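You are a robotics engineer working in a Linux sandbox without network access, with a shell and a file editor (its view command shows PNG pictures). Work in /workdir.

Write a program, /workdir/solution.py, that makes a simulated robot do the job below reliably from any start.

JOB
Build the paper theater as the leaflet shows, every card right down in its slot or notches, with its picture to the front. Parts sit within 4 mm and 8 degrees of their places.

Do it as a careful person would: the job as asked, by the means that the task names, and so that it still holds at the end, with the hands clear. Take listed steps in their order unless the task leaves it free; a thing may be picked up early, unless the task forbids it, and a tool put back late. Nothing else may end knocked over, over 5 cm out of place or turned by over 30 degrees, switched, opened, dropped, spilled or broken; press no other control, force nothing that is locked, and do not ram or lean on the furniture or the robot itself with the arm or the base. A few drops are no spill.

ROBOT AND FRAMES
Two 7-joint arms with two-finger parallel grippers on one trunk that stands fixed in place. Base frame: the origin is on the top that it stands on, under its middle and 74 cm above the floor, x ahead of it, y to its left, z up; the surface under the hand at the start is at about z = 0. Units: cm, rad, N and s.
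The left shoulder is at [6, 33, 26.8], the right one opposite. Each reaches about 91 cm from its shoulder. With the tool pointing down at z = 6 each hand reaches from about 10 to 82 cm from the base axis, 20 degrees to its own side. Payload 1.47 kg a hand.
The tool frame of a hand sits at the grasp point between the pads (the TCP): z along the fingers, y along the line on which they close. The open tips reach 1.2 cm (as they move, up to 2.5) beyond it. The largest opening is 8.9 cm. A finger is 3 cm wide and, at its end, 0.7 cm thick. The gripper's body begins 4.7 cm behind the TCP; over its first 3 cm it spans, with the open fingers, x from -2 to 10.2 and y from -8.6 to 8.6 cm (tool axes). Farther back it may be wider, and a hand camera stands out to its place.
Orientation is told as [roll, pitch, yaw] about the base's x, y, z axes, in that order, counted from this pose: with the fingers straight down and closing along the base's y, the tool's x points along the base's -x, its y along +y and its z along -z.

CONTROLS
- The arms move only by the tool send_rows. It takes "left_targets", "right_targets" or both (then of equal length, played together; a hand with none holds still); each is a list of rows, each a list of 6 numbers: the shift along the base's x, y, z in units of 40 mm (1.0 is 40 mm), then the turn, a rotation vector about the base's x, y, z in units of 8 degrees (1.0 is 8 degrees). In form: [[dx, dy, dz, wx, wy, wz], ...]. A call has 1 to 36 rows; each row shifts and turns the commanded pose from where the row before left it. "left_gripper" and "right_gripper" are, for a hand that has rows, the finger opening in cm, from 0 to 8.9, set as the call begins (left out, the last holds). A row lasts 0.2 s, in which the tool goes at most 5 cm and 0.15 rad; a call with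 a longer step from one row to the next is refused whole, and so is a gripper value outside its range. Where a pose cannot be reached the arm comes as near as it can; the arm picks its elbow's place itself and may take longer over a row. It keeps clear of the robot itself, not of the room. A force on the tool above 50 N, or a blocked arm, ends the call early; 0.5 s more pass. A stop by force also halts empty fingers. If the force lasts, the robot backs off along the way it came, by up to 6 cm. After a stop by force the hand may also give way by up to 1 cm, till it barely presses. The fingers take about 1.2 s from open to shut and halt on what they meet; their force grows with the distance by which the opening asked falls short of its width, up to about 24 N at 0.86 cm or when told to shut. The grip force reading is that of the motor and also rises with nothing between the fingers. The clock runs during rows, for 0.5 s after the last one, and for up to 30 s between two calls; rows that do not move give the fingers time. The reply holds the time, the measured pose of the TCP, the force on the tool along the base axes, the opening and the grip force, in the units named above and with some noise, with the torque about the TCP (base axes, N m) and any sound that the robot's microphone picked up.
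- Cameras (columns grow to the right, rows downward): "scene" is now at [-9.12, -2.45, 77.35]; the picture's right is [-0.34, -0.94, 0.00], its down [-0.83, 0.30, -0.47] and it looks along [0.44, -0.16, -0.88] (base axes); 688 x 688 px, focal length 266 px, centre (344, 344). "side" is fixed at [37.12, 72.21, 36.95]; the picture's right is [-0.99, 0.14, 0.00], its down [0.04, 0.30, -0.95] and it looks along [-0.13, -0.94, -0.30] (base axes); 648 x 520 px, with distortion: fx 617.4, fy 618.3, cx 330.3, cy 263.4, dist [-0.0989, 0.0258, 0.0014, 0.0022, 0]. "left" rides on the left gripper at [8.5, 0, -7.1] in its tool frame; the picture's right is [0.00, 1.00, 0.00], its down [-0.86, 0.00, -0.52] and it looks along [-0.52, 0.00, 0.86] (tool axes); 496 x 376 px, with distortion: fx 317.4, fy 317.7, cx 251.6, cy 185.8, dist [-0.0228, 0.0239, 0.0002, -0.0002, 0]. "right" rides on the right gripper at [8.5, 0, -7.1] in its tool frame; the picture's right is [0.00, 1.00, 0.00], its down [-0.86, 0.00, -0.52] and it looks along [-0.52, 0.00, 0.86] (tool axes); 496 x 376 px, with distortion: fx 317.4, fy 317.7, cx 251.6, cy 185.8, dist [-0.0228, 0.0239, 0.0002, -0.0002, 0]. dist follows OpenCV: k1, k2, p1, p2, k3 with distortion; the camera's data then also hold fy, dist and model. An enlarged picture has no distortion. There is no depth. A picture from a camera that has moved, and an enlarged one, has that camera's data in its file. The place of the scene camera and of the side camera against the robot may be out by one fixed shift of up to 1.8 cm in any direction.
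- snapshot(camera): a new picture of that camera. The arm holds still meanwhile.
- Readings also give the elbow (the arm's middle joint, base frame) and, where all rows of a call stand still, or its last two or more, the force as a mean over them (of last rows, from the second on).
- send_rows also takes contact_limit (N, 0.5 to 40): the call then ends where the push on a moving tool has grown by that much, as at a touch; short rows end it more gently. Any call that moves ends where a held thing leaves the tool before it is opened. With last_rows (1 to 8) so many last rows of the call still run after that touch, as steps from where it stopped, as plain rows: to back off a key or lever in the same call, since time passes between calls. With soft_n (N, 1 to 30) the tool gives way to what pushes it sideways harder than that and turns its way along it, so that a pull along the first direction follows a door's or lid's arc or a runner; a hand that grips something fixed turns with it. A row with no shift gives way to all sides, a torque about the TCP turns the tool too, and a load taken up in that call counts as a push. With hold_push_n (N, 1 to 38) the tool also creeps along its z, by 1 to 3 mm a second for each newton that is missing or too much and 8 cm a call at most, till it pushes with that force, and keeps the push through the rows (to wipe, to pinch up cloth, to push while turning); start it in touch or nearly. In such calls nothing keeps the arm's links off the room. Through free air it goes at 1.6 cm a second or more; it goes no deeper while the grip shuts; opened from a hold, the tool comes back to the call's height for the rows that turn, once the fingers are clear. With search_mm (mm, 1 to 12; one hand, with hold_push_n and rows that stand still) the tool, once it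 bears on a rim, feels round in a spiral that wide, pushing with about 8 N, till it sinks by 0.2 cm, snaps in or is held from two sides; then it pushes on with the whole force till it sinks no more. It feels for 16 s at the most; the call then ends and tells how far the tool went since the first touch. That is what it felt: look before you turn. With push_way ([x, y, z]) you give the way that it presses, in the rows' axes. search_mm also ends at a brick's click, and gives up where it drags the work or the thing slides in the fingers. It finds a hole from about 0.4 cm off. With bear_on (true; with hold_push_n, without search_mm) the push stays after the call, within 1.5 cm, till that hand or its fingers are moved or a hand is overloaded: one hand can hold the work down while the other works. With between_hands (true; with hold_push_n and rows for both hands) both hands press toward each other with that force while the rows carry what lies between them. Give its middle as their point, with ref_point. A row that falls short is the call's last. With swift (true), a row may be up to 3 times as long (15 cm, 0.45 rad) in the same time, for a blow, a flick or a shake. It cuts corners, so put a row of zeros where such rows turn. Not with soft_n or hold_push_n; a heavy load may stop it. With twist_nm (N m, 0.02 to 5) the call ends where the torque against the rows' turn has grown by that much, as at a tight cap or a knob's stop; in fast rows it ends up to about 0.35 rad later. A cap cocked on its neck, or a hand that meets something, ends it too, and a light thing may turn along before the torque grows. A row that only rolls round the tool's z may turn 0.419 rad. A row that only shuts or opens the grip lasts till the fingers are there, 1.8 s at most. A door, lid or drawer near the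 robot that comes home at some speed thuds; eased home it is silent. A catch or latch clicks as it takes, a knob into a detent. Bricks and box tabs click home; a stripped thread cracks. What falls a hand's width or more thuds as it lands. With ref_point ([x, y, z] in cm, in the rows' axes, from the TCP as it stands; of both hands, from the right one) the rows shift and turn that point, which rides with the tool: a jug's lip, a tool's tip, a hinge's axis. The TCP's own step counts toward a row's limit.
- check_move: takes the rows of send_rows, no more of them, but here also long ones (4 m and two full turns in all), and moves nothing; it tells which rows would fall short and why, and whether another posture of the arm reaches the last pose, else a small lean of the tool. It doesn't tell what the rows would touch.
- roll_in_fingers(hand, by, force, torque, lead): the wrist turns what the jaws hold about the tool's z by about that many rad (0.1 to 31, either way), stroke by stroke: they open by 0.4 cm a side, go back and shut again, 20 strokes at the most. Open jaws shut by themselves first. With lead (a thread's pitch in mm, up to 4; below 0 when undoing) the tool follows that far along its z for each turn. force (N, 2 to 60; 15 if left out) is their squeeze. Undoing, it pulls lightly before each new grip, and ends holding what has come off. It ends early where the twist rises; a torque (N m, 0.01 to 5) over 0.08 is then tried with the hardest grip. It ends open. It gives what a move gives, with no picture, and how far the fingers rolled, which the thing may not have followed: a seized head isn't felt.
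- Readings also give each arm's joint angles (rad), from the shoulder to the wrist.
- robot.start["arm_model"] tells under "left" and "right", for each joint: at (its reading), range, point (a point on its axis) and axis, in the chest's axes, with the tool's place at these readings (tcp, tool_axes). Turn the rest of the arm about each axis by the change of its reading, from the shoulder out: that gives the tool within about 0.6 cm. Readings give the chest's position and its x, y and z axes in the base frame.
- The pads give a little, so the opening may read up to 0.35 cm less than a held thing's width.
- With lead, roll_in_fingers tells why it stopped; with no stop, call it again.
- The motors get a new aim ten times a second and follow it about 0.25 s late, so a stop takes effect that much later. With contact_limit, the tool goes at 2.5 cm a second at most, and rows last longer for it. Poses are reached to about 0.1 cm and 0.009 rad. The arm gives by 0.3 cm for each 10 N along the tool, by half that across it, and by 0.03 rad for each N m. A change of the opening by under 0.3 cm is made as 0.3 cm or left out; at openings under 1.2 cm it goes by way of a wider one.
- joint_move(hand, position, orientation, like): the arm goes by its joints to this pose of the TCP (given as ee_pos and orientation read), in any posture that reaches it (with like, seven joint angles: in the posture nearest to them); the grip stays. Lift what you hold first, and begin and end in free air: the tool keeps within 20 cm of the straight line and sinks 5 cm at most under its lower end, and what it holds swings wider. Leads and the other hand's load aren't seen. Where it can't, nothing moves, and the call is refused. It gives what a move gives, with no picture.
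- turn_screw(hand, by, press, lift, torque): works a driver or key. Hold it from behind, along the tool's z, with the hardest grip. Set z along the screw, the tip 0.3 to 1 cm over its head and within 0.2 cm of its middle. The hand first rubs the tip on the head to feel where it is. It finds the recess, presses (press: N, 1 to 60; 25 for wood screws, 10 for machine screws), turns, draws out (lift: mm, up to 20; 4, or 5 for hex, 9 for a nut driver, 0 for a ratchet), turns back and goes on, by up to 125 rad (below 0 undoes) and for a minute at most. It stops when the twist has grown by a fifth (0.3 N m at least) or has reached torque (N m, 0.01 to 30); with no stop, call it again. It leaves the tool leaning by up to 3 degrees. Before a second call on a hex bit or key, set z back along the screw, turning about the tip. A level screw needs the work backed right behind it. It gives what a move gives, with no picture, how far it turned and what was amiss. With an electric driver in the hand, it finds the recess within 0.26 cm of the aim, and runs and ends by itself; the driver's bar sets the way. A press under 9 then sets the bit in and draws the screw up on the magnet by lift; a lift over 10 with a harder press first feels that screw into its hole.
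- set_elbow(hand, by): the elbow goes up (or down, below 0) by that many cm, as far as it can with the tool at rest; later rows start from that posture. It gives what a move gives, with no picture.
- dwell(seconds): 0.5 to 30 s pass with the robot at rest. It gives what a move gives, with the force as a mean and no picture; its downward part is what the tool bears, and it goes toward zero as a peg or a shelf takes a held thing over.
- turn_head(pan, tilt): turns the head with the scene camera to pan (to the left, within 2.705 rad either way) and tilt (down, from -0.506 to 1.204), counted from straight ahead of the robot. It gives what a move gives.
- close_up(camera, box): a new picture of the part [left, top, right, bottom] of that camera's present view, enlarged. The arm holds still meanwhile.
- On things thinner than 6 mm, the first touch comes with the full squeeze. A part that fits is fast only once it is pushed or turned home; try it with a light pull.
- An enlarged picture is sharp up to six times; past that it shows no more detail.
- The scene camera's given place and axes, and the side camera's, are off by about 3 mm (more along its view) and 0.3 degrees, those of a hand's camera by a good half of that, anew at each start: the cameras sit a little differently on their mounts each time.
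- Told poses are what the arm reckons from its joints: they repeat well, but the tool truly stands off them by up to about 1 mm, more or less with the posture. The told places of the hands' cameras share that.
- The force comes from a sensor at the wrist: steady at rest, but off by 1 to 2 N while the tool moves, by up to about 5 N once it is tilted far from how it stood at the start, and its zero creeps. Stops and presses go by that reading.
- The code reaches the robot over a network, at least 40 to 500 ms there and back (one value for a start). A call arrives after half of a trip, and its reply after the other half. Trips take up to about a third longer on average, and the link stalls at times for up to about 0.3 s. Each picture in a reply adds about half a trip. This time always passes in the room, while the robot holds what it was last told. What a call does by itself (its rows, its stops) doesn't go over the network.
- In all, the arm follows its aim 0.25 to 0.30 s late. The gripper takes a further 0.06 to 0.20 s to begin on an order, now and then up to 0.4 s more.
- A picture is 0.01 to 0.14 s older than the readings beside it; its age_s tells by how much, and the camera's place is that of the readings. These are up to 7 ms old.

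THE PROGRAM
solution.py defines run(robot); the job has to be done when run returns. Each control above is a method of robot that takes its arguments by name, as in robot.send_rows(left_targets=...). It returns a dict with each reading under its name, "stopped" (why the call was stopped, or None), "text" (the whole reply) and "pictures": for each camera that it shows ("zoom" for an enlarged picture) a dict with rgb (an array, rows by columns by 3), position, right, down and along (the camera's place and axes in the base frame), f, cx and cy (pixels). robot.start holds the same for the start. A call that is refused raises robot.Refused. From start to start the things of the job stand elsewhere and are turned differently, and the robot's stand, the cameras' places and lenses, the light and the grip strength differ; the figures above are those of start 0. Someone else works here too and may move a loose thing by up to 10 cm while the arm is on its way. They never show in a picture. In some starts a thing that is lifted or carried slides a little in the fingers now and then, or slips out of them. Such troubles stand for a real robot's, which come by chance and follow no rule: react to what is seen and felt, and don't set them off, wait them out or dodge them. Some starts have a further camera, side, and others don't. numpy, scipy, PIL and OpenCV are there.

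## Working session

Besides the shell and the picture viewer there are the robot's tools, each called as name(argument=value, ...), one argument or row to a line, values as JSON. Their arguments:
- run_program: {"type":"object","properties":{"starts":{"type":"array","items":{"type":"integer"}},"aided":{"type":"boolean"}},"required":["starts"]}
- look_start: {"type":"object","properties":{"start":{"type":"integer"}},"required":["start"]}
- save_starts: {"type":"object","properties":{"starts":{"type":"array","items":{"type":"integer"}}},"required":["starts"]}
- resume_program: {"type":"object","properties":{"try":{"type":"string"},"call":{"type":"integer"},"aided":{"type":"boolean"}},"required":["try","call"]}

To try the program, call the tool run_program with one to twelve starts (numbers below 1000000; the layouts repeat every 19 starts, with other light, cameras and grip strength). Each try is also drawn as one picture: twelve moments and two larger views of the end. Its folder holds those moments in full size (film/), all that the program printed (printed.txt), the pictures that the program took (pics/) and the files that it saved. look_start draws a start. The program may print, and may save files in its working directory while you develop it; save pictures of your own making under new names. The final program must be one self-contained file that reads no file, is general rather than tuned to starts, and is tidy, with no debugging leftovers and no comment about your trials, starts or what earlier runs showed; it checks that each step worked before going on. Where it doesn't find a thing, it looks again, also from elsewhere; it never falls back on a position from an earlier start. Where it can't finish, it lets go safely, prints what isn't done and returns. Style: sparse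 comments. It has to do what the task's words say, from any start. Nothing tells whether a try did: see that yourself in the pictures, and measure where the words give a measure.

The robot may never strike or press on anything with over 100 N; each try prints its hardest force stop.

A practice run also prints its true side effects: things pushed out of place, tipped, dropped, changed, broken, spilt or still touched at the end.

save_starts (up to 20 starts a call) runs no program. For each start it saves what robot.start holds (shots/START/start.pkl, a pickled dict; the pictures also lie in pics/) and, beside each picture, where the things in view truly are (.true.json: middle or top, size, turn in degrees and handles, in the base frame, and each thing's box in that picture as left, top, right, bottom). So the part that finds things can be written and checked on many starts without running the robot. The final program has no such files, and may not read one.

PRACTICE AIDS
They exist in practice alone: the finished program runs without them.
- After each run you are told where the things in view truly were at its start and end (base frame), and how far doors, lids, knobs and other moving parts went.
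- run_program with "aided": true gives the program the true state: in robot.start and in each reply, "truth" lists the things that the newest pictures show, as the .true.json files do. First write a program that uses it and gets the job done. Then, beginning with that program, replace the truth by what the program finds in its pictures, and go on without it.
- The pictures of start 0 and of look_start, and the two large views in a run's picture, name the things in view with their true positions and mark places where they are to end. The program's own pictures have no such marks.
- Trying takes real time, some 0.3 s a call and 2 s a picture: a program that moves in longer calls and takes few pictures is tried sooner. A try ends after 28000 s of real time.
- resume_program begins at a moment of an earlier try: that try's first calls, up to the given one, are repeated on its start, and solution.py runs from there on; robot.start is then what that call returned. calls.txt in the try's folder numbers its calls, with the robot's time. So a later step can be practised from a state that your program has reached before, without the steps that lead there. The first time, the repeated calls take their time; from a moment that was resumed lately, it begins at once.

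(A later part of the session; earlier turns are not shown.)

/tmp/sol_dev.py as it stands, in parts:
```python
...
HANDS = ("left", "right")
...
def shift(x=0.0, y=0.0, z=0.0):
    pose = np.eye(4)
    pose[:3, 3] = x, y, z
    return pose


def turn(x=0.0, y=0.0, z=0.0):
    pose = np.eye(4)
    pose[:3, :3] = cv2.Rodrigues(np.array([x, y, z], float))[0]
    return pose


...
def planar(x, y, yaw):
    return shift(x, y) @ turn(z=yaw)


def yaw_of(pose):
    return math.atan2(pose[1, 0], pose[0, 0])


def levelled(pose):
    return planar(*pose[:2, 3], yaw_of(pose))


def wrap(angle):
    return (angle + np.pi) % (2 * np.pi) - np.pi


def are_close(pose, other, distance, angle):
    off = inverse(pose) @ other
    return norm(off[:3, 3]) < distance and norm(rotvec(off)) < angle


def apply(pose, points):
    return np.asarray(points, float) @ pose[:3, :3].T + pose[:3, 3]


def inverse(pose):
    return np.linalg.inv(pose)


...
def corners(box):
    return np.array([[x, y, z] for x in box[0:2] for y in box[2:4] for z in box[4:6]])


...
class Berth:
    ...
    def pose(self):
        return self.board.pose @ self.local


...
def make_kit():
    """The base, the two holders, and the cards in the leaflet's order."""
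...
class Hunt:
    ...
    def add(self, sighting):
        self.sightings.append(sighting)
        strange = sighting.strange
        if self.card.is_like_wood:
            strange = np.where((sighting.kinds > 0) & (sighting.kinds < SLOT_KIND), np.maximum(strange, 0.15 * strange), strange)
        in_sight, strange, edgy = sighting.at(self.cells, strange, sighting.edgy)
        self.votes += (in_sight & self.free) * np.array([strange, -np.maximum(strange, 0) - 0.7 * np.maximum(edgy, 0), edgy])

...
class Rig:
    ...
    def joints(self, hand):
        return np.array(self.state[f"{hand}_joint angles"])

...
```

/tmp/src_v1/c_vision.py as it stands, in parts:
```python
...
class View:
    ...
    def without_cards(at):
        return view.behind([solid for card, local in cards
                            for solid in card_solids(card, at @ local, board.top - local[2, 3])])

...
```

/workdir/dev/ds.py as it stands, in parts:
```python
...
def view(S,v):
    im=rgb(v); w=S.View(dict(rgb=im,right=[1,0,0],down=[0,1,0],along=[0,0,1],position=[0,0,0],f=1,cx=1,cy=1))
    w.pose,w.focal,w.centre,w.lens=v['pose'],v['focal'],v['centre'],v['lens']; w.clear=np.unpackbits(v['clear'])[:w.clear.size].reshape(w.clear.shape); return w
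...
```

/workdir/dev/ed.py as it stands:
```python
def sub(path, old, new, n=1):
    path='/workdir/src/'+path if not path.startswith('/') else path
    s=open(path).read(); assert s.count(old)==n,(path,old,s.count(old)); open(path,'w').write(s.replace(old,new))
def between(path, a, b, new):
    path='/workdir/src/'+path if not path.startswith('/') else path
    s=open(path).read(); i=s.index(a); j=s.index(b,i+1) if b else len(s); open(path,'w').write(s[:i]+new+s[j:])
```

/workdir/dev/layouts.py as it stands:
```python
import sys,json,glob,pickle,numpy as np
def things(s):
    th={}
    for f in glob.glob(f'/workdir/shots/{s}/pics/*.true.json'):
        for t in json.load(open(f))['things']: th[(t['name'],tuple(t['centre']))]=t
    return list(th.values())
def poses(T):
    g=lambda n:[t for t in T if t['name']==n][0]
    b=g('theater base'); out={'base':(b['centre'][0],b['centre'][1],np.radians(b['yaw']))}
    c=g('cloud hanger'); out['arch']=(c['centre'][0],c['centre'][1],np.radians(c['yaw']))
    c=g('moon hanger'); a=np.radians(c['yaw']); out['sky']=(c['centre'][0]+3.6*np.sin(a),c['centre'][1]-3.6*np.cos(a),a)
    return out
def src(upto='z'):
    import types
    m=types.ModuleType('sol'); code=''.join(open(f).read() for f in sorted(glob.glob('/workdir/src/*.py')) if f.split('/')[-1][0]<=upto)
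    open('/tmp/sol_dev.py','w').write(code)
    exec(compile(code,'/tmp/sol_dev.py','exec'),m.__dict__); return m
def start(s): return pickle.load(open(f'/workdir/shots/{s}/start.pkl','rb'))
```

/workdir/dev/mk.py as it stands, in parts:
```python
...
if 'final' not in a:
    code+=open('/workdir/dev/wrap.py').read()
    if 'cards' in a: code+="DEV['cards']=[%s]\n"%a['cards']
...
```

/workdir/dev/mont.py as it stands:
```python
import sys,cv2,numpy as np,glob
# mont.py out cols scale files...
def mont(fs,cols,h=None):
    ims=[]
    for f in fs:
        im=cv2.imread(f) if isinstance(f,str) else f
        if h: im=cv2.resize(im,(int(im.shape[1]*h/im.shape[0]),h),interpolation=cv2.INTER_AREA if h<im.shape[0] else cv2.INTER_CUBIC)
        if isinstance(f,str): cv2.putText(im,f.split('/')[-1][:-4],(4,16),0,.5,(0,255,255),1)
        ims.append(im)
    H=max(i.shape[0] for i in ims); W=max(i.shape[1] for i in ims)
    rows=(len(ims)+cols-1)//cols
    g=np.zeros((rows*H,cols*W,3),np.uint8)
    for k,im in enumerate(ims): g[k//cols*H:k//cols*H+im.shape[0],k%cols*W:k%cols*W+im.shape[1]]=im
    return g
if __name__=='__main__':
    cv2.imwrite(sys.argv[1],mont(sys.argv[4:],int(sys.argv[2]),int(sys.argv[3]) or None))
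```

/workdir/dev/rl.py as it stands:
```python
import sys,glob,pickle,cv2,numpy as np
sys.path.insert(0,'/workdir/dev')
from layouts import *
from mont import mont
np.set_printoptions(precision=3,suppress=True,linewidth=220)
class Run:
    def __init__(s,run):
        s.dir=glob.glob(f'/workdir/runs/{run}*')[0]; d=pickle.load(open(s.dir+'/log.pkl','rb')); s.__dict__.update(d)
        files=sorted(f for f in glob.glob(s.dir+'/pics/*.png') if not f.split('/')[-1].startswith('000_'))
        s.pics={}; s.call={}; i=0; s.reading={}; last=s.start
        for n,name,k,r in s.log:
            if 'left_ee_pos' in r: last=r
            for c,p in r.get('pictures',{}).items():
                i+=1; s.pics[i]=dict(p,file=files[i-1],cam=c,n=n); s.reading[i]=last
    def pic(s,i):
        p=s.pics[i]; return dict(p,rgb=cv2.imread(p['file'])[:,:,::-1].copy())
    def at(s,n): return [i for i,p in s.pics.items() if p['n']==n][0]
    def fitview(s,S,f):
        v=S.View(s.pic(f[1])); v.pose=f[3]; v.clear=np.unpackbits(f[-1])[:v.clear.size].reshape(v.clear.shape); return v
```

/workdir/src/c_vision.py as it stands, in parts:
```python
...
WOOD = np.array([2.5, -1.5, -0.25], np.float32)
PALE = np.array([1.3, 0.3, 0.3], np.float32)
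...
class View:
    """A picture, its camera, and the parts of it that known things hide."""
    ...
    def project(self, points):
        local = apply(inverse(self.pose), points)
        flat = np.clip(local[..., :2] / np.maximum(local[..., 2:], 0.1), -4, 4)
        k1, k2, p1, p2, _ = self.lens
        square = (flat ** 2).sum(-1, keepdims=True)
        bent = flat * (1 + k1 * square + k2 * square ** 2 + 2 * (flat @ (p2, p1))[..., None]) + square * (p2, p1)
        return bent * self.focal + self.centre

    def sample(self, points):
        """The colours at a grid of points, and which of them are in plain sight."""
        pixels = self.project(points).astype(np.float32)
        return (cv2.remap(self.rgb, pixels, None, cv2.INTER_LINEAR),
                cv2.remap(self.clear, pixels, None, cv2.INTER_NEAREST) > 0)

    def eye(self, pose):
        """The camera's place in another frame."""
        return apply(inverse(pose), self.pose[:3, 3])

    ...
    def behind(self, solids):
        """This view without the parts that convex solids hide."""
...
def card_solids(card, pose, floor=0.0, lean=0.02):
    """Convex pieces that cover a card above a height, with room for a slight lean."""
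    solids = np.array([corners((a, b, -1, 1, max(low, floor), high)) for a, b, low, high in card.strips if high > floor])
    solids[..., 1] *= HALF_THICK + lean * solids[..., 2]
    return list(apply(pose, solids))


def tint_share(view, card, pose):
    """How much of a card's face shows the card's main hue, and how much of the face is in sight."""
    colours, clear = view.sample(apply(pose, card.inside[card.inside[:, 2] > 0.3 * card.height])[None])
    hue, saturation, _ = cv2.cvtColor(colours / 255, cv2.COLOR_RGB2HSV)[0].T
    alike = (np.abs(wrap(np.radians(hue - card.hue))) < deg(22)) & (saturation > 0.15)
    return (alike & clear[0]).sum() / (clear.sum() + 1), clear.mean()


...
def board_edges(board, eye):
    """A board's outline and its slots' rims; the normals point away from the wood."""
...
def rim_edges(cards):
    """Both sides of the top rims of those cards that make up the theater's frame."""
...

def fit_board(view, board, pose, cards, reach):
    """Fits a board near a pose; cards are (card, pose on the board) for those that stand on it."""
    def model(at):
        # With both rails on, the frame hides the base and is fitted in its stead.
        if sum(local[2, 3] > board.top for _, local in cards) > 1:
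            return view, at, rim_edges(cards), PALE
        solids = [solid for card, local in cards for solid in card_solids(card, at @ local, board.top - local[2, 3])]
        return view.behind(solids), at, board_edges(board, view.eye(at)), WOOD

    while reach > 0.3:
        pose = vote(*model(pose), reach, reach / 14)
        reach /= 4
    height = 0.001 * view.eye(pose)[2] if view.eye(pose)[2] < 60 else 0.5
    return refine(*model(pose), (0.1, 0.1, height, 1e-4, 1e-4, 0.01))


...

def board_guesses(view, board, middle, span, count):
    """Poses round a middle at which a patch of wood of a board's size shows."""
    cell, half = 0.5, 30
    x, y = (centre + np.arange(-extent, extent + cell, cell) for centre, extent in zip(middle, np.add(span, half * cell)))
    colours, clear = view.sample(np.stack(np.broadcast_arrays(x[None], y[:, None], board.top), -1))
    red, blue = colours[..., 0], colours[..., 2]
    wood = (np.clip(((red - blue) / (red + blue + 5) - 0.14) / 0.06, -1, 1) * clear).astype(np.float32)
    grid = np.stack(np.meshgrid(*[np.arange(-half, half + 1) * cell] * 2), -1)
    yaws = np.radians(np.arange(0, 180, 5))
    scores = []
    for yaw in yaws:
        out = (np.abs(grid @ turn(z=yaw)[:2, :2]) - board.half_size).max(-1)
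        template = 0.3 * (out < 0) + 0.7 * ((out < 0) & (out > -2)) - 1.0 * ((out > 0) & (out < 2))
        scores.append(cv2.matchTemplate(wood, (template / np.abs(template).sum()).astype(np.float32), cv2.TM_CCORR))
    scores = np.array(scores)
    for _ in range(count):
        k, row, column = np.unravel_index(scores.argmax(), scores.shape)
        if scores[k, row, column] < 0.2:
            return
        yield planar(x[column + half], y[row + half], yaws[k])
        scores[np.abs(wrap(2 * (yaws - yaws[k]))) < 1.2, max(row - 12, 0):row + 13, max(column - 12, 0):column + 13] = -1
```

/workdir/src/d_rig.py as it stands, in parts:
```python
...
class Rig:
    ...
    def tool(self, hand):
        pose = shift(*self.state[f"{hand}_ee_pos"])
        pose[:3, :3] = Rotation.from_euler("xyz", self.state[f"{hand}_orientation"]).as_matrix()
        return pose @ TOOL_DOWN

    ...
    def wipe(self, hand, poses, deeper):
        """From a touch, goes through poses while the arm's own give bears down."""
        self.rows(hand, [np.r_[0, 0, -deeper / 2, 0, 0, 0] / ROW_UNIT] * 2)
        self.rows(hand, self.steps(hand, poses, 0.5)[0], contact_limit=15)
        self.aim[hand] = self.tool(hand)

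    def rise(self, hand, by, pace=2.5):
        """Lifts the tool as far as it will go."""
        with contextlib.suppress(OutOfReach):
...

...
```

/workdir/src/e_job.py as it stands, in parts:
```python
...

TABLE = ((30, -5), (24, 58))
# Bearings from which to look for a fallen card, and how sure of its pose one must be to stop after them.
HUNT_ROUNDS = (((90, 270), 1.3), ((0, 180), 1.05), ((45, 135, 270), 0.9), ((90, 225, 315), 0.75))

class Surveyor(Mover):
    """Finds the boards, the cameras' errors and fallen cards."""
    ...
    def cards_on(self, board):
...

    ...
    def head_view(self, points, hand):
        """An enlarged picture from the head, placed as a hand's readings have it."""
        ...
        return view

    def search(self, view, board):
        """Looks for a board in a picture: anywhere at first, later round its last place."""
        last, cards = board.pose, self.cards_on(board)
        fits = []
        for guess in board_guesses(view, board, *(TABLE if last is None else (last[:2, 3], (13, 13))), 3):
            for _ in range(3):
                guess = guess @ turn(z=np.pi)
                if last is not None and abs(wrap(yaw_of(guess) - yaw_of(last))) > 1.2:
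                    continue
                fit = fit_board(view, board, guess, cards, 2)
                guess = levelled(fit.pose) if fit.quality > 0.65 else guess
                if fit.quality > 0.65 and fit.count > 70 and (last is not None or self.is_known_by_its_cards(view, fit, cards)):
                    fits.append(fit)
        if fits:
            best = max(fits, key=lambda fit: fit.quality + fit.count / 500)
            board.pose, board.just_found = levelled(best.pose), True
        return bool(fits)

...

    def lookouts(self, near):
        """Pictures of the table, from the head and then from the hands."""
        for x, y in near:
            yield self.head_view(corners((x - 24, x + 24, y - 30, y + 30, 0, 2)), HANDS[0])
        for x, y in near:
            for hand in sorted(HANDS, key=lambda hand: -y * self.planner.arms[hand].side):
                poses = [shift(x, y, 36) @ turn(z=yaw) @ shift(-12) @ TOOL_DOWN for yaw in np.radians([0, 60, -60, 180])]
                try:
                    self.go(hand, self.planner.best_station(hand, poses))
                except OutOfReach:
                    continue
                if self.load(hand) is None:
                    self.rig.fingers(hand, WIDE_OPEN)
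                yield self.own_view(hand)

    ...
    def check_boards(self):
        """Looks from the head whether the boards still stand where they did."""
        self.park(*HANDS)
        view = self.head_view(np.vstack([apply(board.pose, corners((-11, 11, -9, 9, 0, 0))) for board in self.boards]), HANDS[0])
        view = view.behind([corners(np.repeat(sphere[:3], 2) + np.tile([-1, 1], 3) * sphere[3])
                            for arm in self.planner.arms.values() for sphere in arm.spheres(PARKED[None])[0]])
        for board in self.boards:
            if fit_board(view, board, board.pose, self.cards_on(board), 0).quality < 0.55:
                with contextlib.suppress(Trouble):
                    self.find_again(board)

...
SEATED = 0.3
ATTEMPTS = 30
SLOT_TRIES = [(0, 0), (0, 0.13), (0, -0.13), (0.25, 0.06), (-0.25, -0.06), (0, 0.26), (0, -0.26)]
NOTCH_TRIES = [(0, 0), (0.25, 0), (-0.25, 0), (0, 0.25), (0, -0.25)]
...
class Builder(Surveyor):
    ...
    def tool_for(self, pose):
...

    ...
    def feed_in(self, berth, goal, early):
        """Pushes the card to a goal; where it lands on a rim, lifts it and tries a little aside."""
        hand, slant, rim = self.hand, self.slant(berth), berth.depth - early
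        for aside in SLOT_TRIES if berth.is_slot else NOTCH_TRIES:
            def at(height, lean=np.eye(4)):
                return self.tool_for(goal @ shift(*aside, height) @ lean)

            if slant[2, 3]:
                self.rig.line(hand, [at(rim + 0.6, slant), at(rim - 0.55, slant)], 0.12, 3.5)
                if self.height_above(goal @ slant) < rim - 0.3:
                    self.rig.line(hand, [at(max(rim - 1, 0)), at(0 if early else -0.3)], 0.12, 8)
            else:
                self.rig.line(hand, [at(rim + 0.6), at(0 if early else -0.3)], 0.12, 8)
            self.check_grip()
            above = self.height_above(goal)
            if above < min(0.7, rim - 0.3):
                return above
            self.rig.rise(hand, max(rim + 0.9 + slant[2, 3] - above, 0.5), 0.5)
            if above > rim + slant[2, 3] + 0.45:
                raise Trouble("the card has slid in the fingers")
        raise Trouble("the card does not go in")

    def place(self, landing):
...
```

```bash
cd /workdir && sed -n '/== night/,/== pine/p' runs/029_start3/log.txt | cut -c1-130; sed -n '/== fence/,/== stage/p' runs/029_start3/log.txt | cut -c1-130;  sed -n '/== hedge/,/== toad/p' runs/029_start45/log.txt | cut -c1-130
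```

```text
== night sky #47 t64 right cost 0.0 lean 0 u -0.0
  #50 look (32.63 -24.11 -96.44°) q1.00 n75 reach 0 d(-0.19 -0.11 -0.04°)
  #52 look (32.59 -24.16 -96.48°) q1.00 n76 reach 0 d(0.05 -0.03 -0.04°)
  #59 show q0.98 d [-0.011 -0.   ] 0.01° raw [-0.03  0.08]
  #64 look (30.87 5.89 95.40°) q1.00 n211 reach 0 d(-0.04 -0.02 0.06°)
  #66 look (30.86 5.94 95.37°) q1.00 n226 reach 0 d(0.06 0.01 -0.03°)
    #67 line STOP z2.89 err [ 0.12 -0.02  0.84] [2. 2. 0.] F [-0.7, 0.3, 0.6] 0.27 3.5
    #69 line STOP z2.87 err [ 0.1  -0.07  0.82] [0. 2. 0.] F [0.1, 0.4, 0.9] 0.27 3.5
    #71 line STOP z3.08 err [ 0.02 -0.03  1.03] [2. 4. 0.] F [-0.3, 0.1, 0.4] 0.27 3.5
   ! #72 feed_in: Trouble the card has slid in the fingers
  #76 show q0.99 d [-0.319 -0.609] 0.79° raw [-0.32 -0.61]
  #79 look (30.87 5.86 95.43°) q1.00 n211 reach 0 d(-0.08 0.00 0.06°)
  #81 look (30.86 5.91 95.41°) q1.00 n229 reach 0 d(0.05 0.00 -0.02°)
    #82 line ok   z2.01 err [-0.03 -0.   -0.04] [-2.  0. -0.] F [-0.3, -0.3, 0.2] 0.27 3.5
    #83 line STOP z0.70 err [ 0.07 -0.05  0.3 ] [-2. -3. -2.] F [-0.7, -0.6, 1.0] 0.27 8
  fed -0.00
== hill #86 t146 left cost 0.5 lean -36 u -9.7
  #91 look (25.84 31.31 -107.83°) q1.00 n105 reach 0 d(-0.04 0.05 -0.13°)
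  #93 look (25.87 31.28 -107.89°) q1.00 n74 reach 0 d(0.02 0.03 -0.06°)
  #100 show q0.82 d [-0.007 -0.   ] 0.02° raw [-0.02  0.1 ]
  #105 look (30.89 5.90 95.32°) q1.00 n179 reach 0 d(-0.02 -0.03 -0.09°)
  #107 look (30.85 5.84 95.29°) q1.00 n154 reach 0 d(-0.05 0.05 -0.03°)
    #108 line STOP z2.73 err [ 0.03 -0.    0.68] [-0. -0. -2.] F [0.2, 0.6, 0.5] 0.27 3.5
    #110 line STOP z2.74 err [ 0.02 -0.03  0.69] [-0. -1. -2.] F [0.4, 0.5, 0.3] 0.31 3.5
    #112 line STOP z2.81 err [ 0.1  -0.03  0.76] [ 2. -5. -0.] F [0.3, 0.4, 0.7] 0.27 3.5
    #114 line STOP z2.40 err [ 0.06 -0.04  0.35] [ 2.  2. -0.] F [0.4, 0.6, 0.0] 0.27 3.5
    #116 line STOP z2.74 err [0.01 0.04 0.69] [ 2.  2. -0.] F [0.2, 0.6, 0.2] 0.27 3.5
    #118 line STOP z2.78 err [0.08 0.03 0.73] [ 2. -5.  2.] F [0.1, 0.6, 0.1] 0.27 3.5
    #120 line STOP z2.77 err [0.09 0.05 0.72] [ 3. -5.  1.] F [0.1, 0.8, 0.3] 0.27 3.5
   ! #121 feed_in: Trouble the card does not go in
  #125 show q0.88 d [-0.308 -0.512] 3.74° raw [-0.31 -0.51]
  #128 look (30.88 5.90 95.32°) q1.00 n176 reach 0 d(0.05 -0.04 0.03°)
  #130 look (30.83 5.85 95.27°) q1.00 n162 reach 0 d(-0.05 0.05 -0.05°)
    #131 line ok   z2.05 err [ 0.01  0.03 -0.  ] [-4.  0.  1.] F [0.3, 0.6, -0.4] 0.27 3.5
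    #132 line STOP z0.76 err [-0.05 -0.02  0.36] [ 2. -2. -2.] F [0.0, 0.8, 0.4] 0.27 8
  fed 0.06
  press with left yaw 90 cost 0.0
  #138 look (30.90 5.88 95.37°) q1.00 n108 reach 0 d(0.03 -0.07 0.10°)
    #140 line STOP z10.63 err [ 0.06  0.04 -0.58] [0. 0. 3.] F [0.2, 0.6, 0.4] 0.0 4
  pressed -0.02
== pine tree #142 t271 right cost 1.3 lean 0 u -0.0
== fence #252 t517 left cost 2.1 lean 0 u -0.0
  #255 look (32.57 -24.21 -96.47°) q0.97 n204 reach 0 d(-0.03 0.00 0.04°)
  #257 look (32.52 -24.24 -96.47°) q1.00 n111 reach 0 d(0.03 -0.04 -0.00°)
  #264 show q0.82 d [-0.008 -0.   ] 0.19° raw [-0.02  0.06]
  #267 look (30.84 5.85 95.40°) q1.00 n86 reach 0 d(0.05 0.01 0.09°)
  #269 look (30.87 5.90 95.40°) q1.00 n58 reach 0 d(0.05 -0.03 -0.00°)
    #270 line ok   z2.01 err [ 0.01  0.01 -0.04] [-2.  6. -0.] F [0.2, 0.6, -0.4] 0.27 3.5
    #271 line STOP z1.43 err [-0.07 -0.01  1.03] [-3.  1. -4.] F [0.1, 0.2, -0.2] 0.27 8
    #273 line ok   z2.04 err [-0.03 -0.03 -0.01] [ 2.  9. -1.] F [0.8, 0.6, -0.3] 0.27 3.5
    #274 line STOP z1.43 err [-0.01 -0.04  1.03] [ 0.  1. -3.] F [0.0, 0.4, 0.2] 0.27 8
    #276 line STOP z3.29 err [0.09 0.   1.24] [-2.  9. -2.] F [-0.2, 0.8, 0.7] 0.27 3.5
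   ! #277 feed_in: Trouble the card has slid in the fingers
  #281 show q0.83 d [-0.034 -0.713] 0.14° raw [-0.03 -0.71]
  #284 look (30.77 5.81 95.38°) q1.00 n84 reach 0 d(-0.08 0.11 -0.02°)
  #286 look (30.79 5.85 95.34°) q1.00 n63 reach 0 d(0.04 -0.02 -0.04°)
    #287 line STOP z2.25 err [-0.01  0.01  0.2 ] [-4.  3.  3.] F [0.2, 0.5, -0.1] 0.27 3.5
    #288 line ok   z0.71 err [-0.06  0.02  0.31] [ 4.  0. -1.] F [-1.4, 2.5, 7.1] 0.27 8
  fed 0.01
== stage arch #291 t602 left cost 0.0 lean 0 u -0.0
== hedgehog #168 t344 right cost 2.0 lean -0 u 0.5
  #173 look (24.83 -23.91 -67.88°) q1.00 n140 reach 0 d(-0.10 0.01 0.05°)
  #175 look (24.79 -23.83 -67.76°) q0.87 n88 reach 0 d(-0.09 -0.00 0.11°)
  #182 show q0.87 d [ 0.012 -0.002] -0.38° raw [ 0.03 -0.  ]
  #185 look (37.57 4.90 108.79°) q1.00 n136 reach 0 d(0.06 0.06 -0.14°)
  #187 look (37.54 4.87 108.79°) q1.00 n108 reach 0 d(-0.02 0.04 -0.00°)
    #188 line STOP z1.89 err [-0.01 -0.05  1.49] [-0.  2.  6.] F [-0.2, -0.6, 0.8] 0.28 8
    #190 line STOP z1.90 err [ 0.   -0.13  1.5 ] [-2.  0.  6.] F [0.8, 0.3, 1.0] 0.28 8
    #192 line STOP z2.17 err [-0.01 -0.06  1.77] [-0.  0.  6.] F [-0.2, 0.2, 1.2] 0.28 8
    #194 line STOP z2.16 err [ 0.08 -0.06  1.76] [ 0. -4.  8.] F [0.0, 0.4, 0.9] 0.28 8
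    #196 line STOP z2.11 err [ 0.01 -0.01  1.71] [-0. -4. -2.] F [-0.5, -0.2, 0.9] 0.28 8
    #198 line STOP z2.19 err [ 0.06 -0.07  1.79] [-0. -4. -2.] F [0.0, 0.4, 1.0] 0.28 8
    #200 line STOP z2.18 err [ 0.04 -0.06  1.78] [-0. -4. -2.] F [0.1, 0.4, 1.0] 0.28 8
   ! #201 feed_in: Trouble the card does not go in
  #205 show q0.87 d [ 0.013 -0.   ] -0.51° raw [0.03 0.01]
  #208 look (37.52 4.88 108.83°) q1.00 n138 reach 0 d(0.01 0.02 0.04°)
  #210 look (37.55 4.83 108.80°) q1.00 n109 reach 0 d(-0.06 -0.01 -0.03°)
    #211 line STOP z2.08 err [-0.06 -0.02  1.68] [-2.  1. -1.] F [-0.6, -0.2, 0.8] 0.28 8
    #213 line ok   z0.69 err [-0.01 -0.05  0.29] [-3. -2. -3.] F [-0.3, -2.1, 6.7] 0.28 8
  fed -0.01
== toadstool #216 t454 left cost 0.0 lean 0 u -0.0
```

```bash
cd /workdir && export OMP_NUM_THREADS=1; python3 - <<'E'
import sys; sys.path.insert(0,'dev')
from rl import *
S=src(); base,hs,cards=S.make_kit(); byname={c.name:c for c in cards}
def fp(p): return '(%.2f %.2f %.2f°)' % (p[0, 3], p[1, 3], np.degrees(S.yaw_of(p)))
R=Run('029_start5'); ims=[]
for i,p in R.pics.items():
    if p['n']<=31 or 72<=p['n']<=89 or 119<=p['n']<=135:
        fs=[f for f in R.fits if f[0]=='board' and f[1]==i and f[2]=='arch']
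        if not fs: print(p['n'],p['cam'],'none'); continue
        f=max(fs,key=lambda f:f[7][1]+f[7][2]/500); v=R.fitview(S,f)
        print(p['n'],p['cam'],len(fs),fp(f[7][0]),'q%.2f n%d'%f[7][1:],np.round(S.tint_share(v,byname['stage arch'],f[7][0]@byname['stage arch'].rests[0].local),2))
        if p['n']<=89: ims.append(p['file'])
cv2.imwrite('/tmp/m.png',mont(ims[:8],4,330))
E
```

```text
5 scene none
6 zoom 9 (27.64 -29.43 77.25°) q0.75 n73 [0.   0.71]
7 zoom 9 (31.73 27.41 92.13°) q0.80 n82 [0. 1.]
8 zoom 9 (27.64 -29.48 77.29°) q0.47 n68 [0. 1.]
12 right 9 (28.15 -28.78 -102.95°) q1.00 n85 [0.  0.5]
19 left 9 (28.25 -29.07 76.95°) q0.97 n80 [0.   0.68]
22 left 9 (32.54 27.47 -87.90°) q0.95 n136 [0.54 1.  ]
27 right none
31 right none
73 right none
79 left none
84 left 4 (32.46 27.47 -87.92°) q1.00 n70 [0.42 1.  ]
89 right 4 (32.45 27.40 -88.23°) q1.00 n68 [0.46 1.  ]
119 right none
125 left none
130 left 4 (32.44 27.47 -87.95°) q1.00 n70 [0.42 1.  ]
135 right 4 (32.47 27.42 -88.20°) q1.00 n71 [0.46 1.  ]
```

View /tmp/m.png

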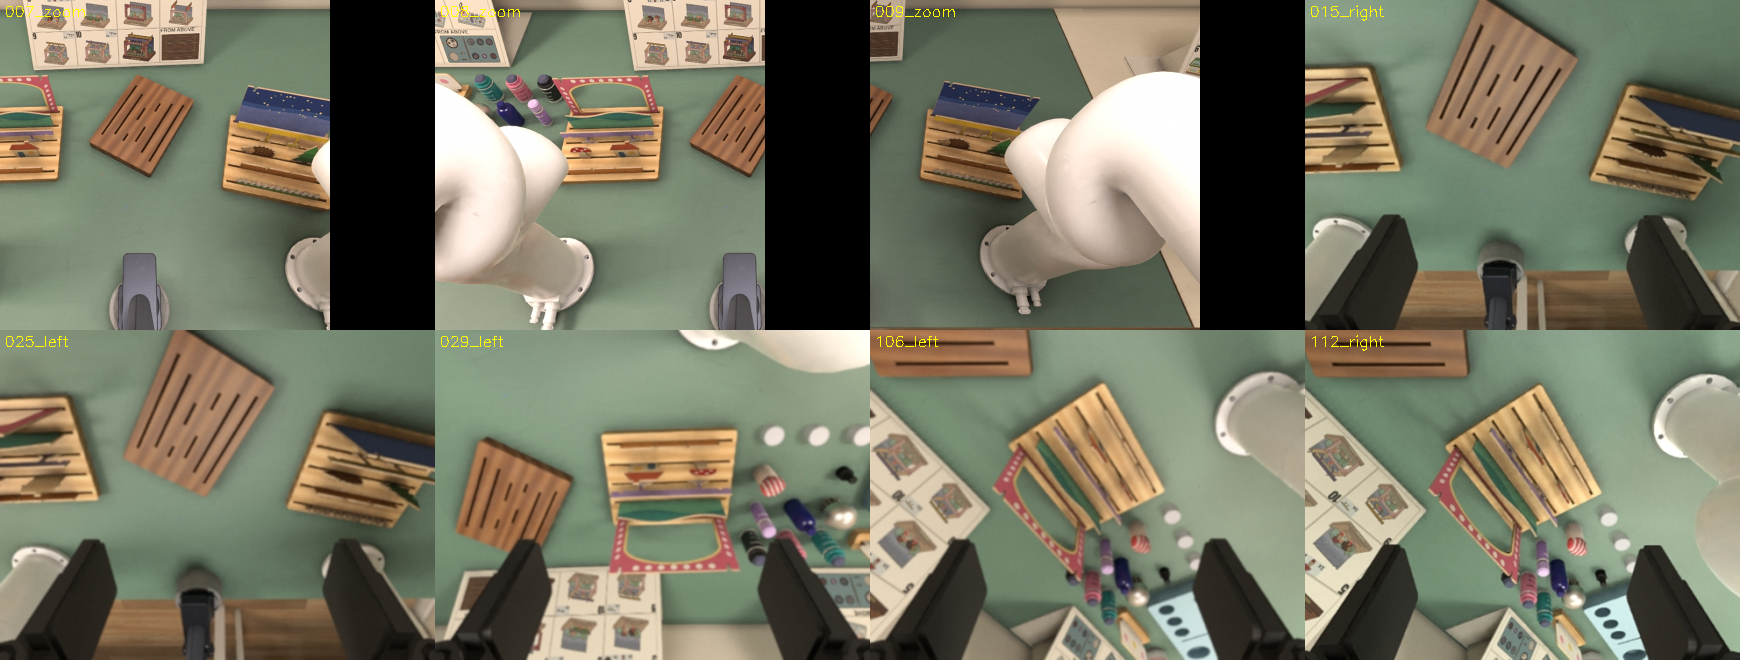

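```bash
cd /workdir && python3 - <<'E'
import sys; sys.path.insert(0,'dev')
from ed import *
between('e_job.py','    def search(self, view, board):','    def lookouts(self','''    def table_view(self, points):
        """A picture from the head without what the arms hide."""
        spheres = np.vstack([arm.spheres(self.rig.joints(hand)[None])[0] for hand, arm in self.planner.arms.items()])
        return self.head_view(points, HANDS[0]).behind([centre + radius * BALL for *centre, radius in spheres])

    def search(self, view, board):
        """Looks for a board in a picture: anywhere at first, later round its last place."""
        last, cards = board.pose, self.cards_on(board)
        guesses = list(board_guesses(view, board, *(TABLE if last is None else (last[:2, 3], (13, 13))), 3))
        fits = []
        for guess in guesses + ([] if last is None else [last]):
            for _ in range(3):
                guess = guess @ turn(z=np.pi)
                if last is not None and abs(wrap(yaw_of(guess) - yaw_of(last))) > 1.2:
                    continue
                fit = fit_board(view, board, guess, cards, 2)
                guess = levelled(fit.pose) if fit.quality > 0.65 else guess
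                if fit.quality > 0.65 + 8 / (fit.count + 1) and (last is not None or self.is_known_by_its_cards(view, fit, cards)):
                    fits.append(fit)
        if fits:
            best = max(fits, key=lambda fit: fit.quality + fit.count / 500)
            board.pose, board.just_found = levelled(best.pose), True
        return bool(fits)

    @staticmethod
    def is_known_by_its_cards(view, fit, cards):
        if not cards:
            return fit.quality > 0.8 and fit.count > 70
        card, local = max(cards, key=lambda item: item[0].height)
        share, in_sight = max(tint_share(view, card, fit.pose @ local @ turn(x=lean)) for lean in (-0.06, 0, 0.06))
        return share > 0.35 and in_sight > 0.6

''')
sub('e_job.py','''            yield self.head_view(corners((x - 24, x + 24, y - 30, y + 30, 0, 2)), HANDS[0])''','''            yield self.table_view(corners((x - 24, x + 24, y - 30, y + 30, 0, 2)))''')
between('e_job.py','''        view = self.head_view(np.vstack([apply(board.pose, corners((-11, 11''','''        for board in self.boards:
            if fit_board(view''','''        view = self.table_view(np.vstack([apply(board.pose, corners((-11, 11, -9, 9, 0, 0))) for board in self.boards]))
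''')
sub('e_job.py','TABLE = ((30, -5), (24, 58))\n','TABLE = ((30, -5), (24, 58))\nBALL = 1.15 * np.vstack([np.eye(3), -np.eye(3), corners((-0.58, 0.58) * 3)])\n')
E
cat > dev/t_search.py <<'E'
import sys,time; sys.path.insert(0,'dev')
from rl import *
import types
S=src()
def fp(p): return '(%.2f %.2f %.2f°)' % (p[0, 3], p[1, 3], np.degrees(S.yaw_of(p)))
rng=np.random.default_rng(0); part=int(sys.argv[1])
runs=sorted(d.split('/')[-1] for d in glob.glob('runs/0[12]*') if glob.glob(d+'/log.pkl') and d.split('/')[-1][:3] in ('017','018','020','026','029'))
for run in runs[part::2]:
    R=Run(run); rb=types.SimpleNamespace(start=R.start); B=S.Surveyor(rb); bs=dict(base=B.base,sky=B.holders[0],arch=B.holders[1]); byname={c.name:c for c in B.cards}
    looks=[f for f in R.fits if f[0]=='board' and R.pics[f[1]]['cam']!='zoom' and f[7][1]>0.9 and f[7][2]>30 and f[6]==0]
    def true(k,i):
        c=[f for f in looks if f[2]==k]; return S.levelled(min(c,key=lambda f:abs(f[1]-i))[7][0]) if c else None
    seen=set(); out=[]; per={}
    for f in R.fits:
        if f[0]!='board' or (f[1],f[2]) in seen or f[6] not in (0,2) or (f[6]==0 and R.pics[f[1]]['cam']!='zoom'): continue
        seen.add((f[1],f[2])); k=f[2]; t=true(k,f[1]); cam=R.pics[f[1]]['cam']; key=(k,cam,len(f[5]),R.pics[f[1]]['n']<35)
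        per[key]=per.get(key,0)+1
        if t is None or per[key]>(3 if key[3] else 1): continue
        v=R.fitview(S,f)
        if cam=='zoom':
            v=S.View(R.pic(f[1])); v.pose=f[3]; B.head_view=lambda *a:v; B.rig.state.update(R.reading[f[1]]); v=B.table_view(None)
        if not v.sample(t[None,None,:3,3])[1].all(): continue
        B.cards_on=lambda b:[(byname[n],l) for n,l in f[5]]; res=''
        for last in ([None] if key[3] else [t]+[t@S.planar(*rng.uniform(-7,7,2),rng.uniform(-.4,.4)) for _ in range(2)]):
            bs[k].pose=last; ok=B.search(v,bs[k]); res+='-' if not ok else '+' if S.are_close(bs[k].pose,t,1.6,0.04) or (k=='base' and key[3] and S.are_close(bs[k].pose@S.turn(z=np.pi),t,1.6,0.04)) else 'X'
        out.append('%s%d%s%s'%(k[0],len(f[5]),cam[0].upper(),res))
    print(run,' '.join(out),flush=True)
E
export OMP_NUM_THREADS=1 OPENBLAS_NUM_THREADS=1; (timeout 550 python3 dev/t_search.py 0 > /tmp/s0 2>&1 & timeout 550 python3 dev/t_search.py 1 > /tmp/s1 2>&1; wait); cat /tmp/s0 /tmp/s1
```

```text
017_start13 b0ZX s6ZX a6Z- a6L- a6R+
017_start3 b0Z+ s6Z+ a6Z+
017_start6 b0Z+ s6Z+ a6Z+
018_start20 b0Z+ s6Z+ a6Z- a6Z+
018_start24 b0Z+ s6Z+ a6Z- a6Z+ a6R- a6L- a6L+ a5Z+++ a5L+X+
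018_start27 b0Z+ s6Z+ a6Z+ a6Z+ a6R- a6L- a6L+
018_start29 b0Z+ s6Z+ a6Z- a6Z- a6R- a6L- a6L+
020_start13 s6ZX s6Z+++ s5Z+++
026_start13 b0ZX s6ZX a6Z- a6L- a6R+ s6Z+++ a6Z+++ b2Z+++ s4Z+++ a5Z+++ b3Z+++ a4Z+++
026_start6 b0Z+ s6Z+ a6Z+ s6Z+++ a6Z+++ s6R+++ b2Z+++ s4Z+++ a5Z+++ b3Z+++ a4Z+++
029_start3 b0Z+ s6Z+ a6Z+ s6Z+++ a6Z+++ b11Z+++ b11R+--
029_start45 b0Z+ s6Z+ a6Z- a6Z- s6Z+++ a6Z+++ b6Z+++ s2Z+++ a3Z+++
029_start8 b0Z+ s6Z+ a6Z+ a6Z+ s6Z+++ a6Z+++ b11Z+++ b11R+++
017_start18 b0Z+ s6Z+ a6Z+ a6Z+
017_start4 b0Z+ s6Z+ a6Z- a6Z+ a6R- a6L- a6L+
017_start8 b0Z+ s6Z+ a6Z+ a6Z+
018_start21 b0Z+ s6Z+ a6Z- a6Z+
018_start26 
018_start28 b0Z+ s6Z+ a6Z+ a6R- a6L- a6L+ a3Z+++ a3L+++
018_start31 b0Z+ s6Z- a6Z- a6Z+ s6Z- s6R- a6R- s6L- a6L- a6L+ s6R+
020_start6 s6Z+ s6Z- s6R- s6L- s6R+ s6Z++- s6R+++
026_start18 b0Z+ s6Z+ a6Z+ a6Z+ s6Z+++ a6Z+++ s6R+++ s6L+++ b2Z+++ s4Z+++ a5Z+++ b3Z+++ a4Z+++
029_start0 b0Z+ a6Z+ s6R- s6L- s6R+ a6Z+++ s6R+++ b8Z+++ a1Z+++ b11Z+++ b11R+++
029_start4 b0Z+ s6Z+ a6Z- a6Z- a6R- a6L- a6L+ s6Z+++ a6Z+++ a6L+++ b1Z+++ s5Z+++ a5Z+++
029_start5 b0Z+ s6Z+ a6Z- a6Z+ s6Z+ s6R+ a6R- s6L+ a6L- a6L+ s6R+ s6Z+++ a6Z+++ s6R+++ a6L+++ a6R+++ b7Z+++ s2Z+++ a2Z+++ b9Z+++ s1Z+++ a1Z+++ b11Z+++ b11R+++
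```

```bash
cd /workdir && export OMP_NUM_THREADS=1; cat > /tmp/t.py <<'E'
import sys; sys.path.insert(0,'dev')
from rl import *
import types
S=src()
def fp(p): return '(%.2f %.2f %.2f°)' % (p[0, 3], p[1, 3], np.degrees(S.yaw_of(p)))
rng=np.random.default_rng(1)
R=Run('018_start24'); B=S.Surveyor(types.SimpleNamespace(start=R.start)); byname={c.name:c for c in B.cards}
f=[f for f in R.fits if f[0]=='board' and f[2]=='arch' and len(f[5])==5 and f[6]==2 and R.pics[f[1]]['cam']=='left'][0]
t=S.levelled(max([g for g in R.fits if g[0]=='board' and g[1]==f[1] and g[2]=='arch'],key=lambda g:g[7][1])[7][0]); v=R.fitview(S,f); cs=[(byname[n],l) for n,l in f[5]]; B.cards_on=lambda b:cs; b=B.holders[1]
for dy in (0,3.6,-3.6): print(dy,S.fit_board(v,b,t@S.shift(y=dy),cs,2)[1:])
for k in range(14):
    b.pose=last=t@S.planar(*rng.uniform(-7,7,2),rng.uniform(-.4,.4)); ok=B.search(v,b); print(fp(S.inverse(t)@last),ok,fp(S.inverse(t)@b.pose),S.fit_board(v,b,b.pose,cs,0)[1:])
E
python3 /tmp/t.py
```

```text
0 (np.float64(0.7522935779816514), np.int64(108))
3.6 (np.float64(0.8571428571428571), np.int64(118))
-3.6 (np.float64(0.48507462686567165), np.int64(86))
(0.17 6.31 -16.31°) True (-0.00 -0.00 0.00°) (np.float64(0.7403846153846154), np.int64(103))
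(6.28 -2.63 -3.51°) True (0.01 -0.00 -0.02°) (np.float64(0.75), np.int64(107))
(4.59 -1.27 2.27°) True (0.01 -0.00 -0.02°) (np.float64(0.75), np.int64(107))
(-6.61 3.55 1.75°) True (0.01 -0.00 -0.03°) (np.float64(0.75), np.int64(107))
(-2.38 4.04 -9.02°) True (-0.00 3.59 0.08°) (np.float64(0.8135593220338984), np.int64(118))
(-0.65 -5.12 -4.44°) True (0.01 -0.00 -0.02°) (np.float64(0.75), np.int64(107))
(-4.15 -3.33 11.48°) True (0.01 -0.00 -0.01°) (np.float64(0.75), np.int64(107))
(-3.07 -0.21 22.04°) True (-0.00 -0.00 -0.00°) (np.float64(0.7403846153846154), np.int64(103))
(6.46 3.15 1.89°) True (0.01 -0.00 -0.01°) (np.float64(0.75), np.int64(107))
(-3.12 -4.75 21.54°) True (0.01 -0.00 -0.01°) (np.float64(0.75), np.int64(107))
(0.22 -5.38 5.66°) True (0.00 -0.00 -0.00°) (np.float64(0.7403846153846154), np.int64(103))
(3.87 1.58 19.13°) True (0.01 -0.00 -0.02°) (np.float64(0.75), np.int64(107))
(-6.45 0.40 -1.86°) True (0.01 -0.00 -0.02°) (np.float64(0.75), np.int64(107))
(-6.13 1.98 16.16°) True (0.01 -0.00 -0.02°) (np.float64(0.75), np.int64(107))
```

```bash
cd /workdir && export OMP_NUM_THREADS=1; sed -i '/^for dy/,$d' /tmp/t.py; cat >> /tmp/t.py <<'E'
print([c.name for c,_ in cs], fp(t), [ (fp(g[7][0]),round(g[7][1],2)) for g in R.fits if g[0]=='board' and g[2]=='arch' and g[6]==0][:3])
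ims=[]
for dy in (0,3.6):
    p=S.fit_board(v,b,t@S.shift(y=dy),cs,2).pose; im=cv2.resize(v.rgb.astype(np.uint8)[:,:,::-1],None,fx=1.6,fy=1.6)
    for x,y in v.project(S.apply(p,S.board_edges(b,v.eye(p)).points))*1.6: cv2.circle(im,(int(x),int(y)),1,(0,0,255),-1)
    ims.append(im)
cv2.imwrite('/tmp/m.png',np.hstack(ims))
E
python3 /tmp/t.py
```

```text
['cottage', 'toadstool', 'stage arch', 'left rail', 'cloud hanger'] (32.42 27.51 -87.78°) [('(32.44 27.45 -88.07°)', np.float64(1.0)), ('(32.46 27.42 -88.11°)', np.float64(1.0)), ('(32.46 27.42 -87.81°)', np.float64(0.81))]
```

View /tmp/m.png

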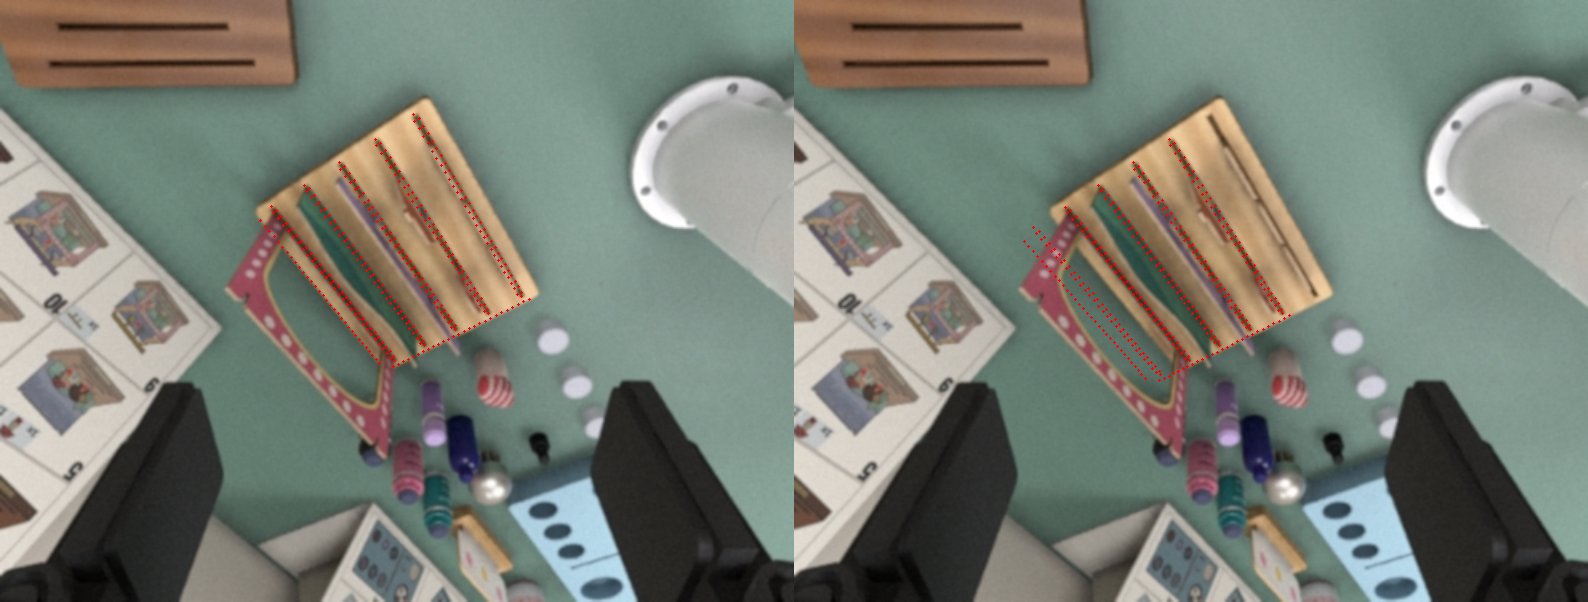

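```bash
cd /workdir && python3 - <<'E'
import sys; sys.path.insert(0,'dev')
from ed import *
between('c_vision.py','def fit_board(','    while reach > 0.3:','''def without_cards(view, board, pose, cards):
    return view.behind([solid for card, local in cards for solid in card_solids(card, pose @ local, board.top - local[2, 3])])


def fit_board(view, board, pose, cards, reach):
    """Fits a board near a pose; cards are (card, pose on the board) for those that stand on it."""
    def model(at):
        # With both rails on, the frame hides the base and is fitted in its stead.
        if sum(local[2, 3] > board.top for _, local in cards) > 1:
            return view, at, rim_edges(cards), PALE
        return without_cards(view, board, at, cards), at, board_edges(board, view.eye(at)), WOOD

''')
between('c_vision.py','def board_guesses(','    grid = np.stack(np.meshgrid(*[np.arange(-half','''def woodiness(view, points):
    """From -1 to 1, how much a grid of points shows the colour of wood; 0 where they are hidden."""
    colours, clear = view.sample(points)
    red, blue = colours[..., 0], colours[..., 2]
    return (np.clip(((red - blue) / (red + blue + 5) - 0.14) / 0.06, -1, 1) * clear).astype(np.float32)


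def is_a_slot_off(view, board, pose, cards):
    """Whether the wood goes on beyond the front or the back of a board at this pose."""
    view, (a, b) = without_cards(view, board, pose, cards), board.half_size
    strips = [[[(u, v, z) for u in np.linspace(1 - a, a - 1, 20)] for z in (0, board.top)] for v in (-b - 1.3, b + 1.3)]
    return any(woodiness(view, apply(pose, strip)).min(0).mean() > 0.6 for strip in strips)


def board_guesses(view, board, middle, span, count):
    """Poses round a middle at which a patch of wood of a board's size shows."""
    cell, half = 0.5, 30
    x, y = (centre + np.arange(-extent, extent + cell, cell) for centre, extent in zip(middle, np.add(span, half * cell)))
    wood = woodiness(view, np.stack(np.broadcast_arrays(x[None], y[:, None], board.top), -1))
''')
sub('e_job.py','''            best = max(fits, key=lambda fit: fit.quality + fit.count / 500)
''','''            best = max(fits, key=lambda fit: fit.quality + fit.count / 500 - 0.4 * is_a_slot_off(view, board, fit.pose, cards))
''')
sub('e_job.py','''        for aside in SLOT_TRIES if berth.is_slot else NOTCH_TRIES:
            def at(height, lean=np.eye(4)):
                return self.tool_for(goal @ shift(*aside, height) @ lean)
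''','''        drift = np.zeros(2)
        for aside in SLOT_TRIES if berth.is_slot else NOTCH_TRIES:
            def at(height, lean=np.eye(4)):
                return self.tool_for(goal @ shift(*aside - drift, height) @ lean)
''')
sub('e_job.py','''                return above
            self.rig.rise(hand, max(rim''','''                return above
            drift[1] += 0.4 * np.clip((inverse(goal) @ self.rig.tool(hand) @ self.hold)[1, 3] - aside[1], -0.15, 0.15)
            self.rig.rise(hand, max(rim''')
sub('d_rig.py','contact_limit=15)','contact_limit=24)')
sub('e_job.py','ATTEMPTS = 30','ATTEMPTS = 40')
sub('/workdir/dev/wrap.py',"    elif 0: pass","",0) if 0 else None
E
cat > /tmp/t2.py <<'E'
import sys; sys.path.insert(0,'dev')
from rl import *
S=src(); base,hs,cards=S.make_kit(); byname={c.name:c for c in cards}; bs=dict(base=base,sky=hs[0],arch=hs[1]); n=0; bad=[]; hit=[]
for d in sorted(glob.glob('runs/02[69]*')):
    R=Run(d.split('/')[-1])
    for f in R.fits:
        if f[0]=='board' and f[7][1]>0.95 and f[7][2]>60 and (f[6]==2 or R.pics[f[1]]['cam']=='zoom' and f[6]==0):
            v=R.fitview(S,f); cs=[(byname[n],l) for n,l in f[5]]; n+=1
            if S.is_a_slot_off(v,bs[f[2]],f[7][0],cs): bad.append((d[5:],f[1],f[2],len(cs)))
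            if f[2]!='base': hit+=[S.is_a_slot_off(v,bs[f[2]],f[7][0]@S.shift(y=y),cs) for y in (3.6,-3.6)]
print(n,len(bad),bad[:12],np.mean(hit[::2]),np.mean(hit[1::2]))
E
export OMP_NUM_THREADS=1; python3 /tmp/t2.py; python3 -c "
import numpy as np
aside=(0,0.13); drift=np.zeros(2); print((lambda *a:a)(*aside - drift, 3))"
```

```text
192 0 [] 0.6458333333333334 0.3680555555555556
(np.float64(0.0), np.float64(0.13), 3)
```

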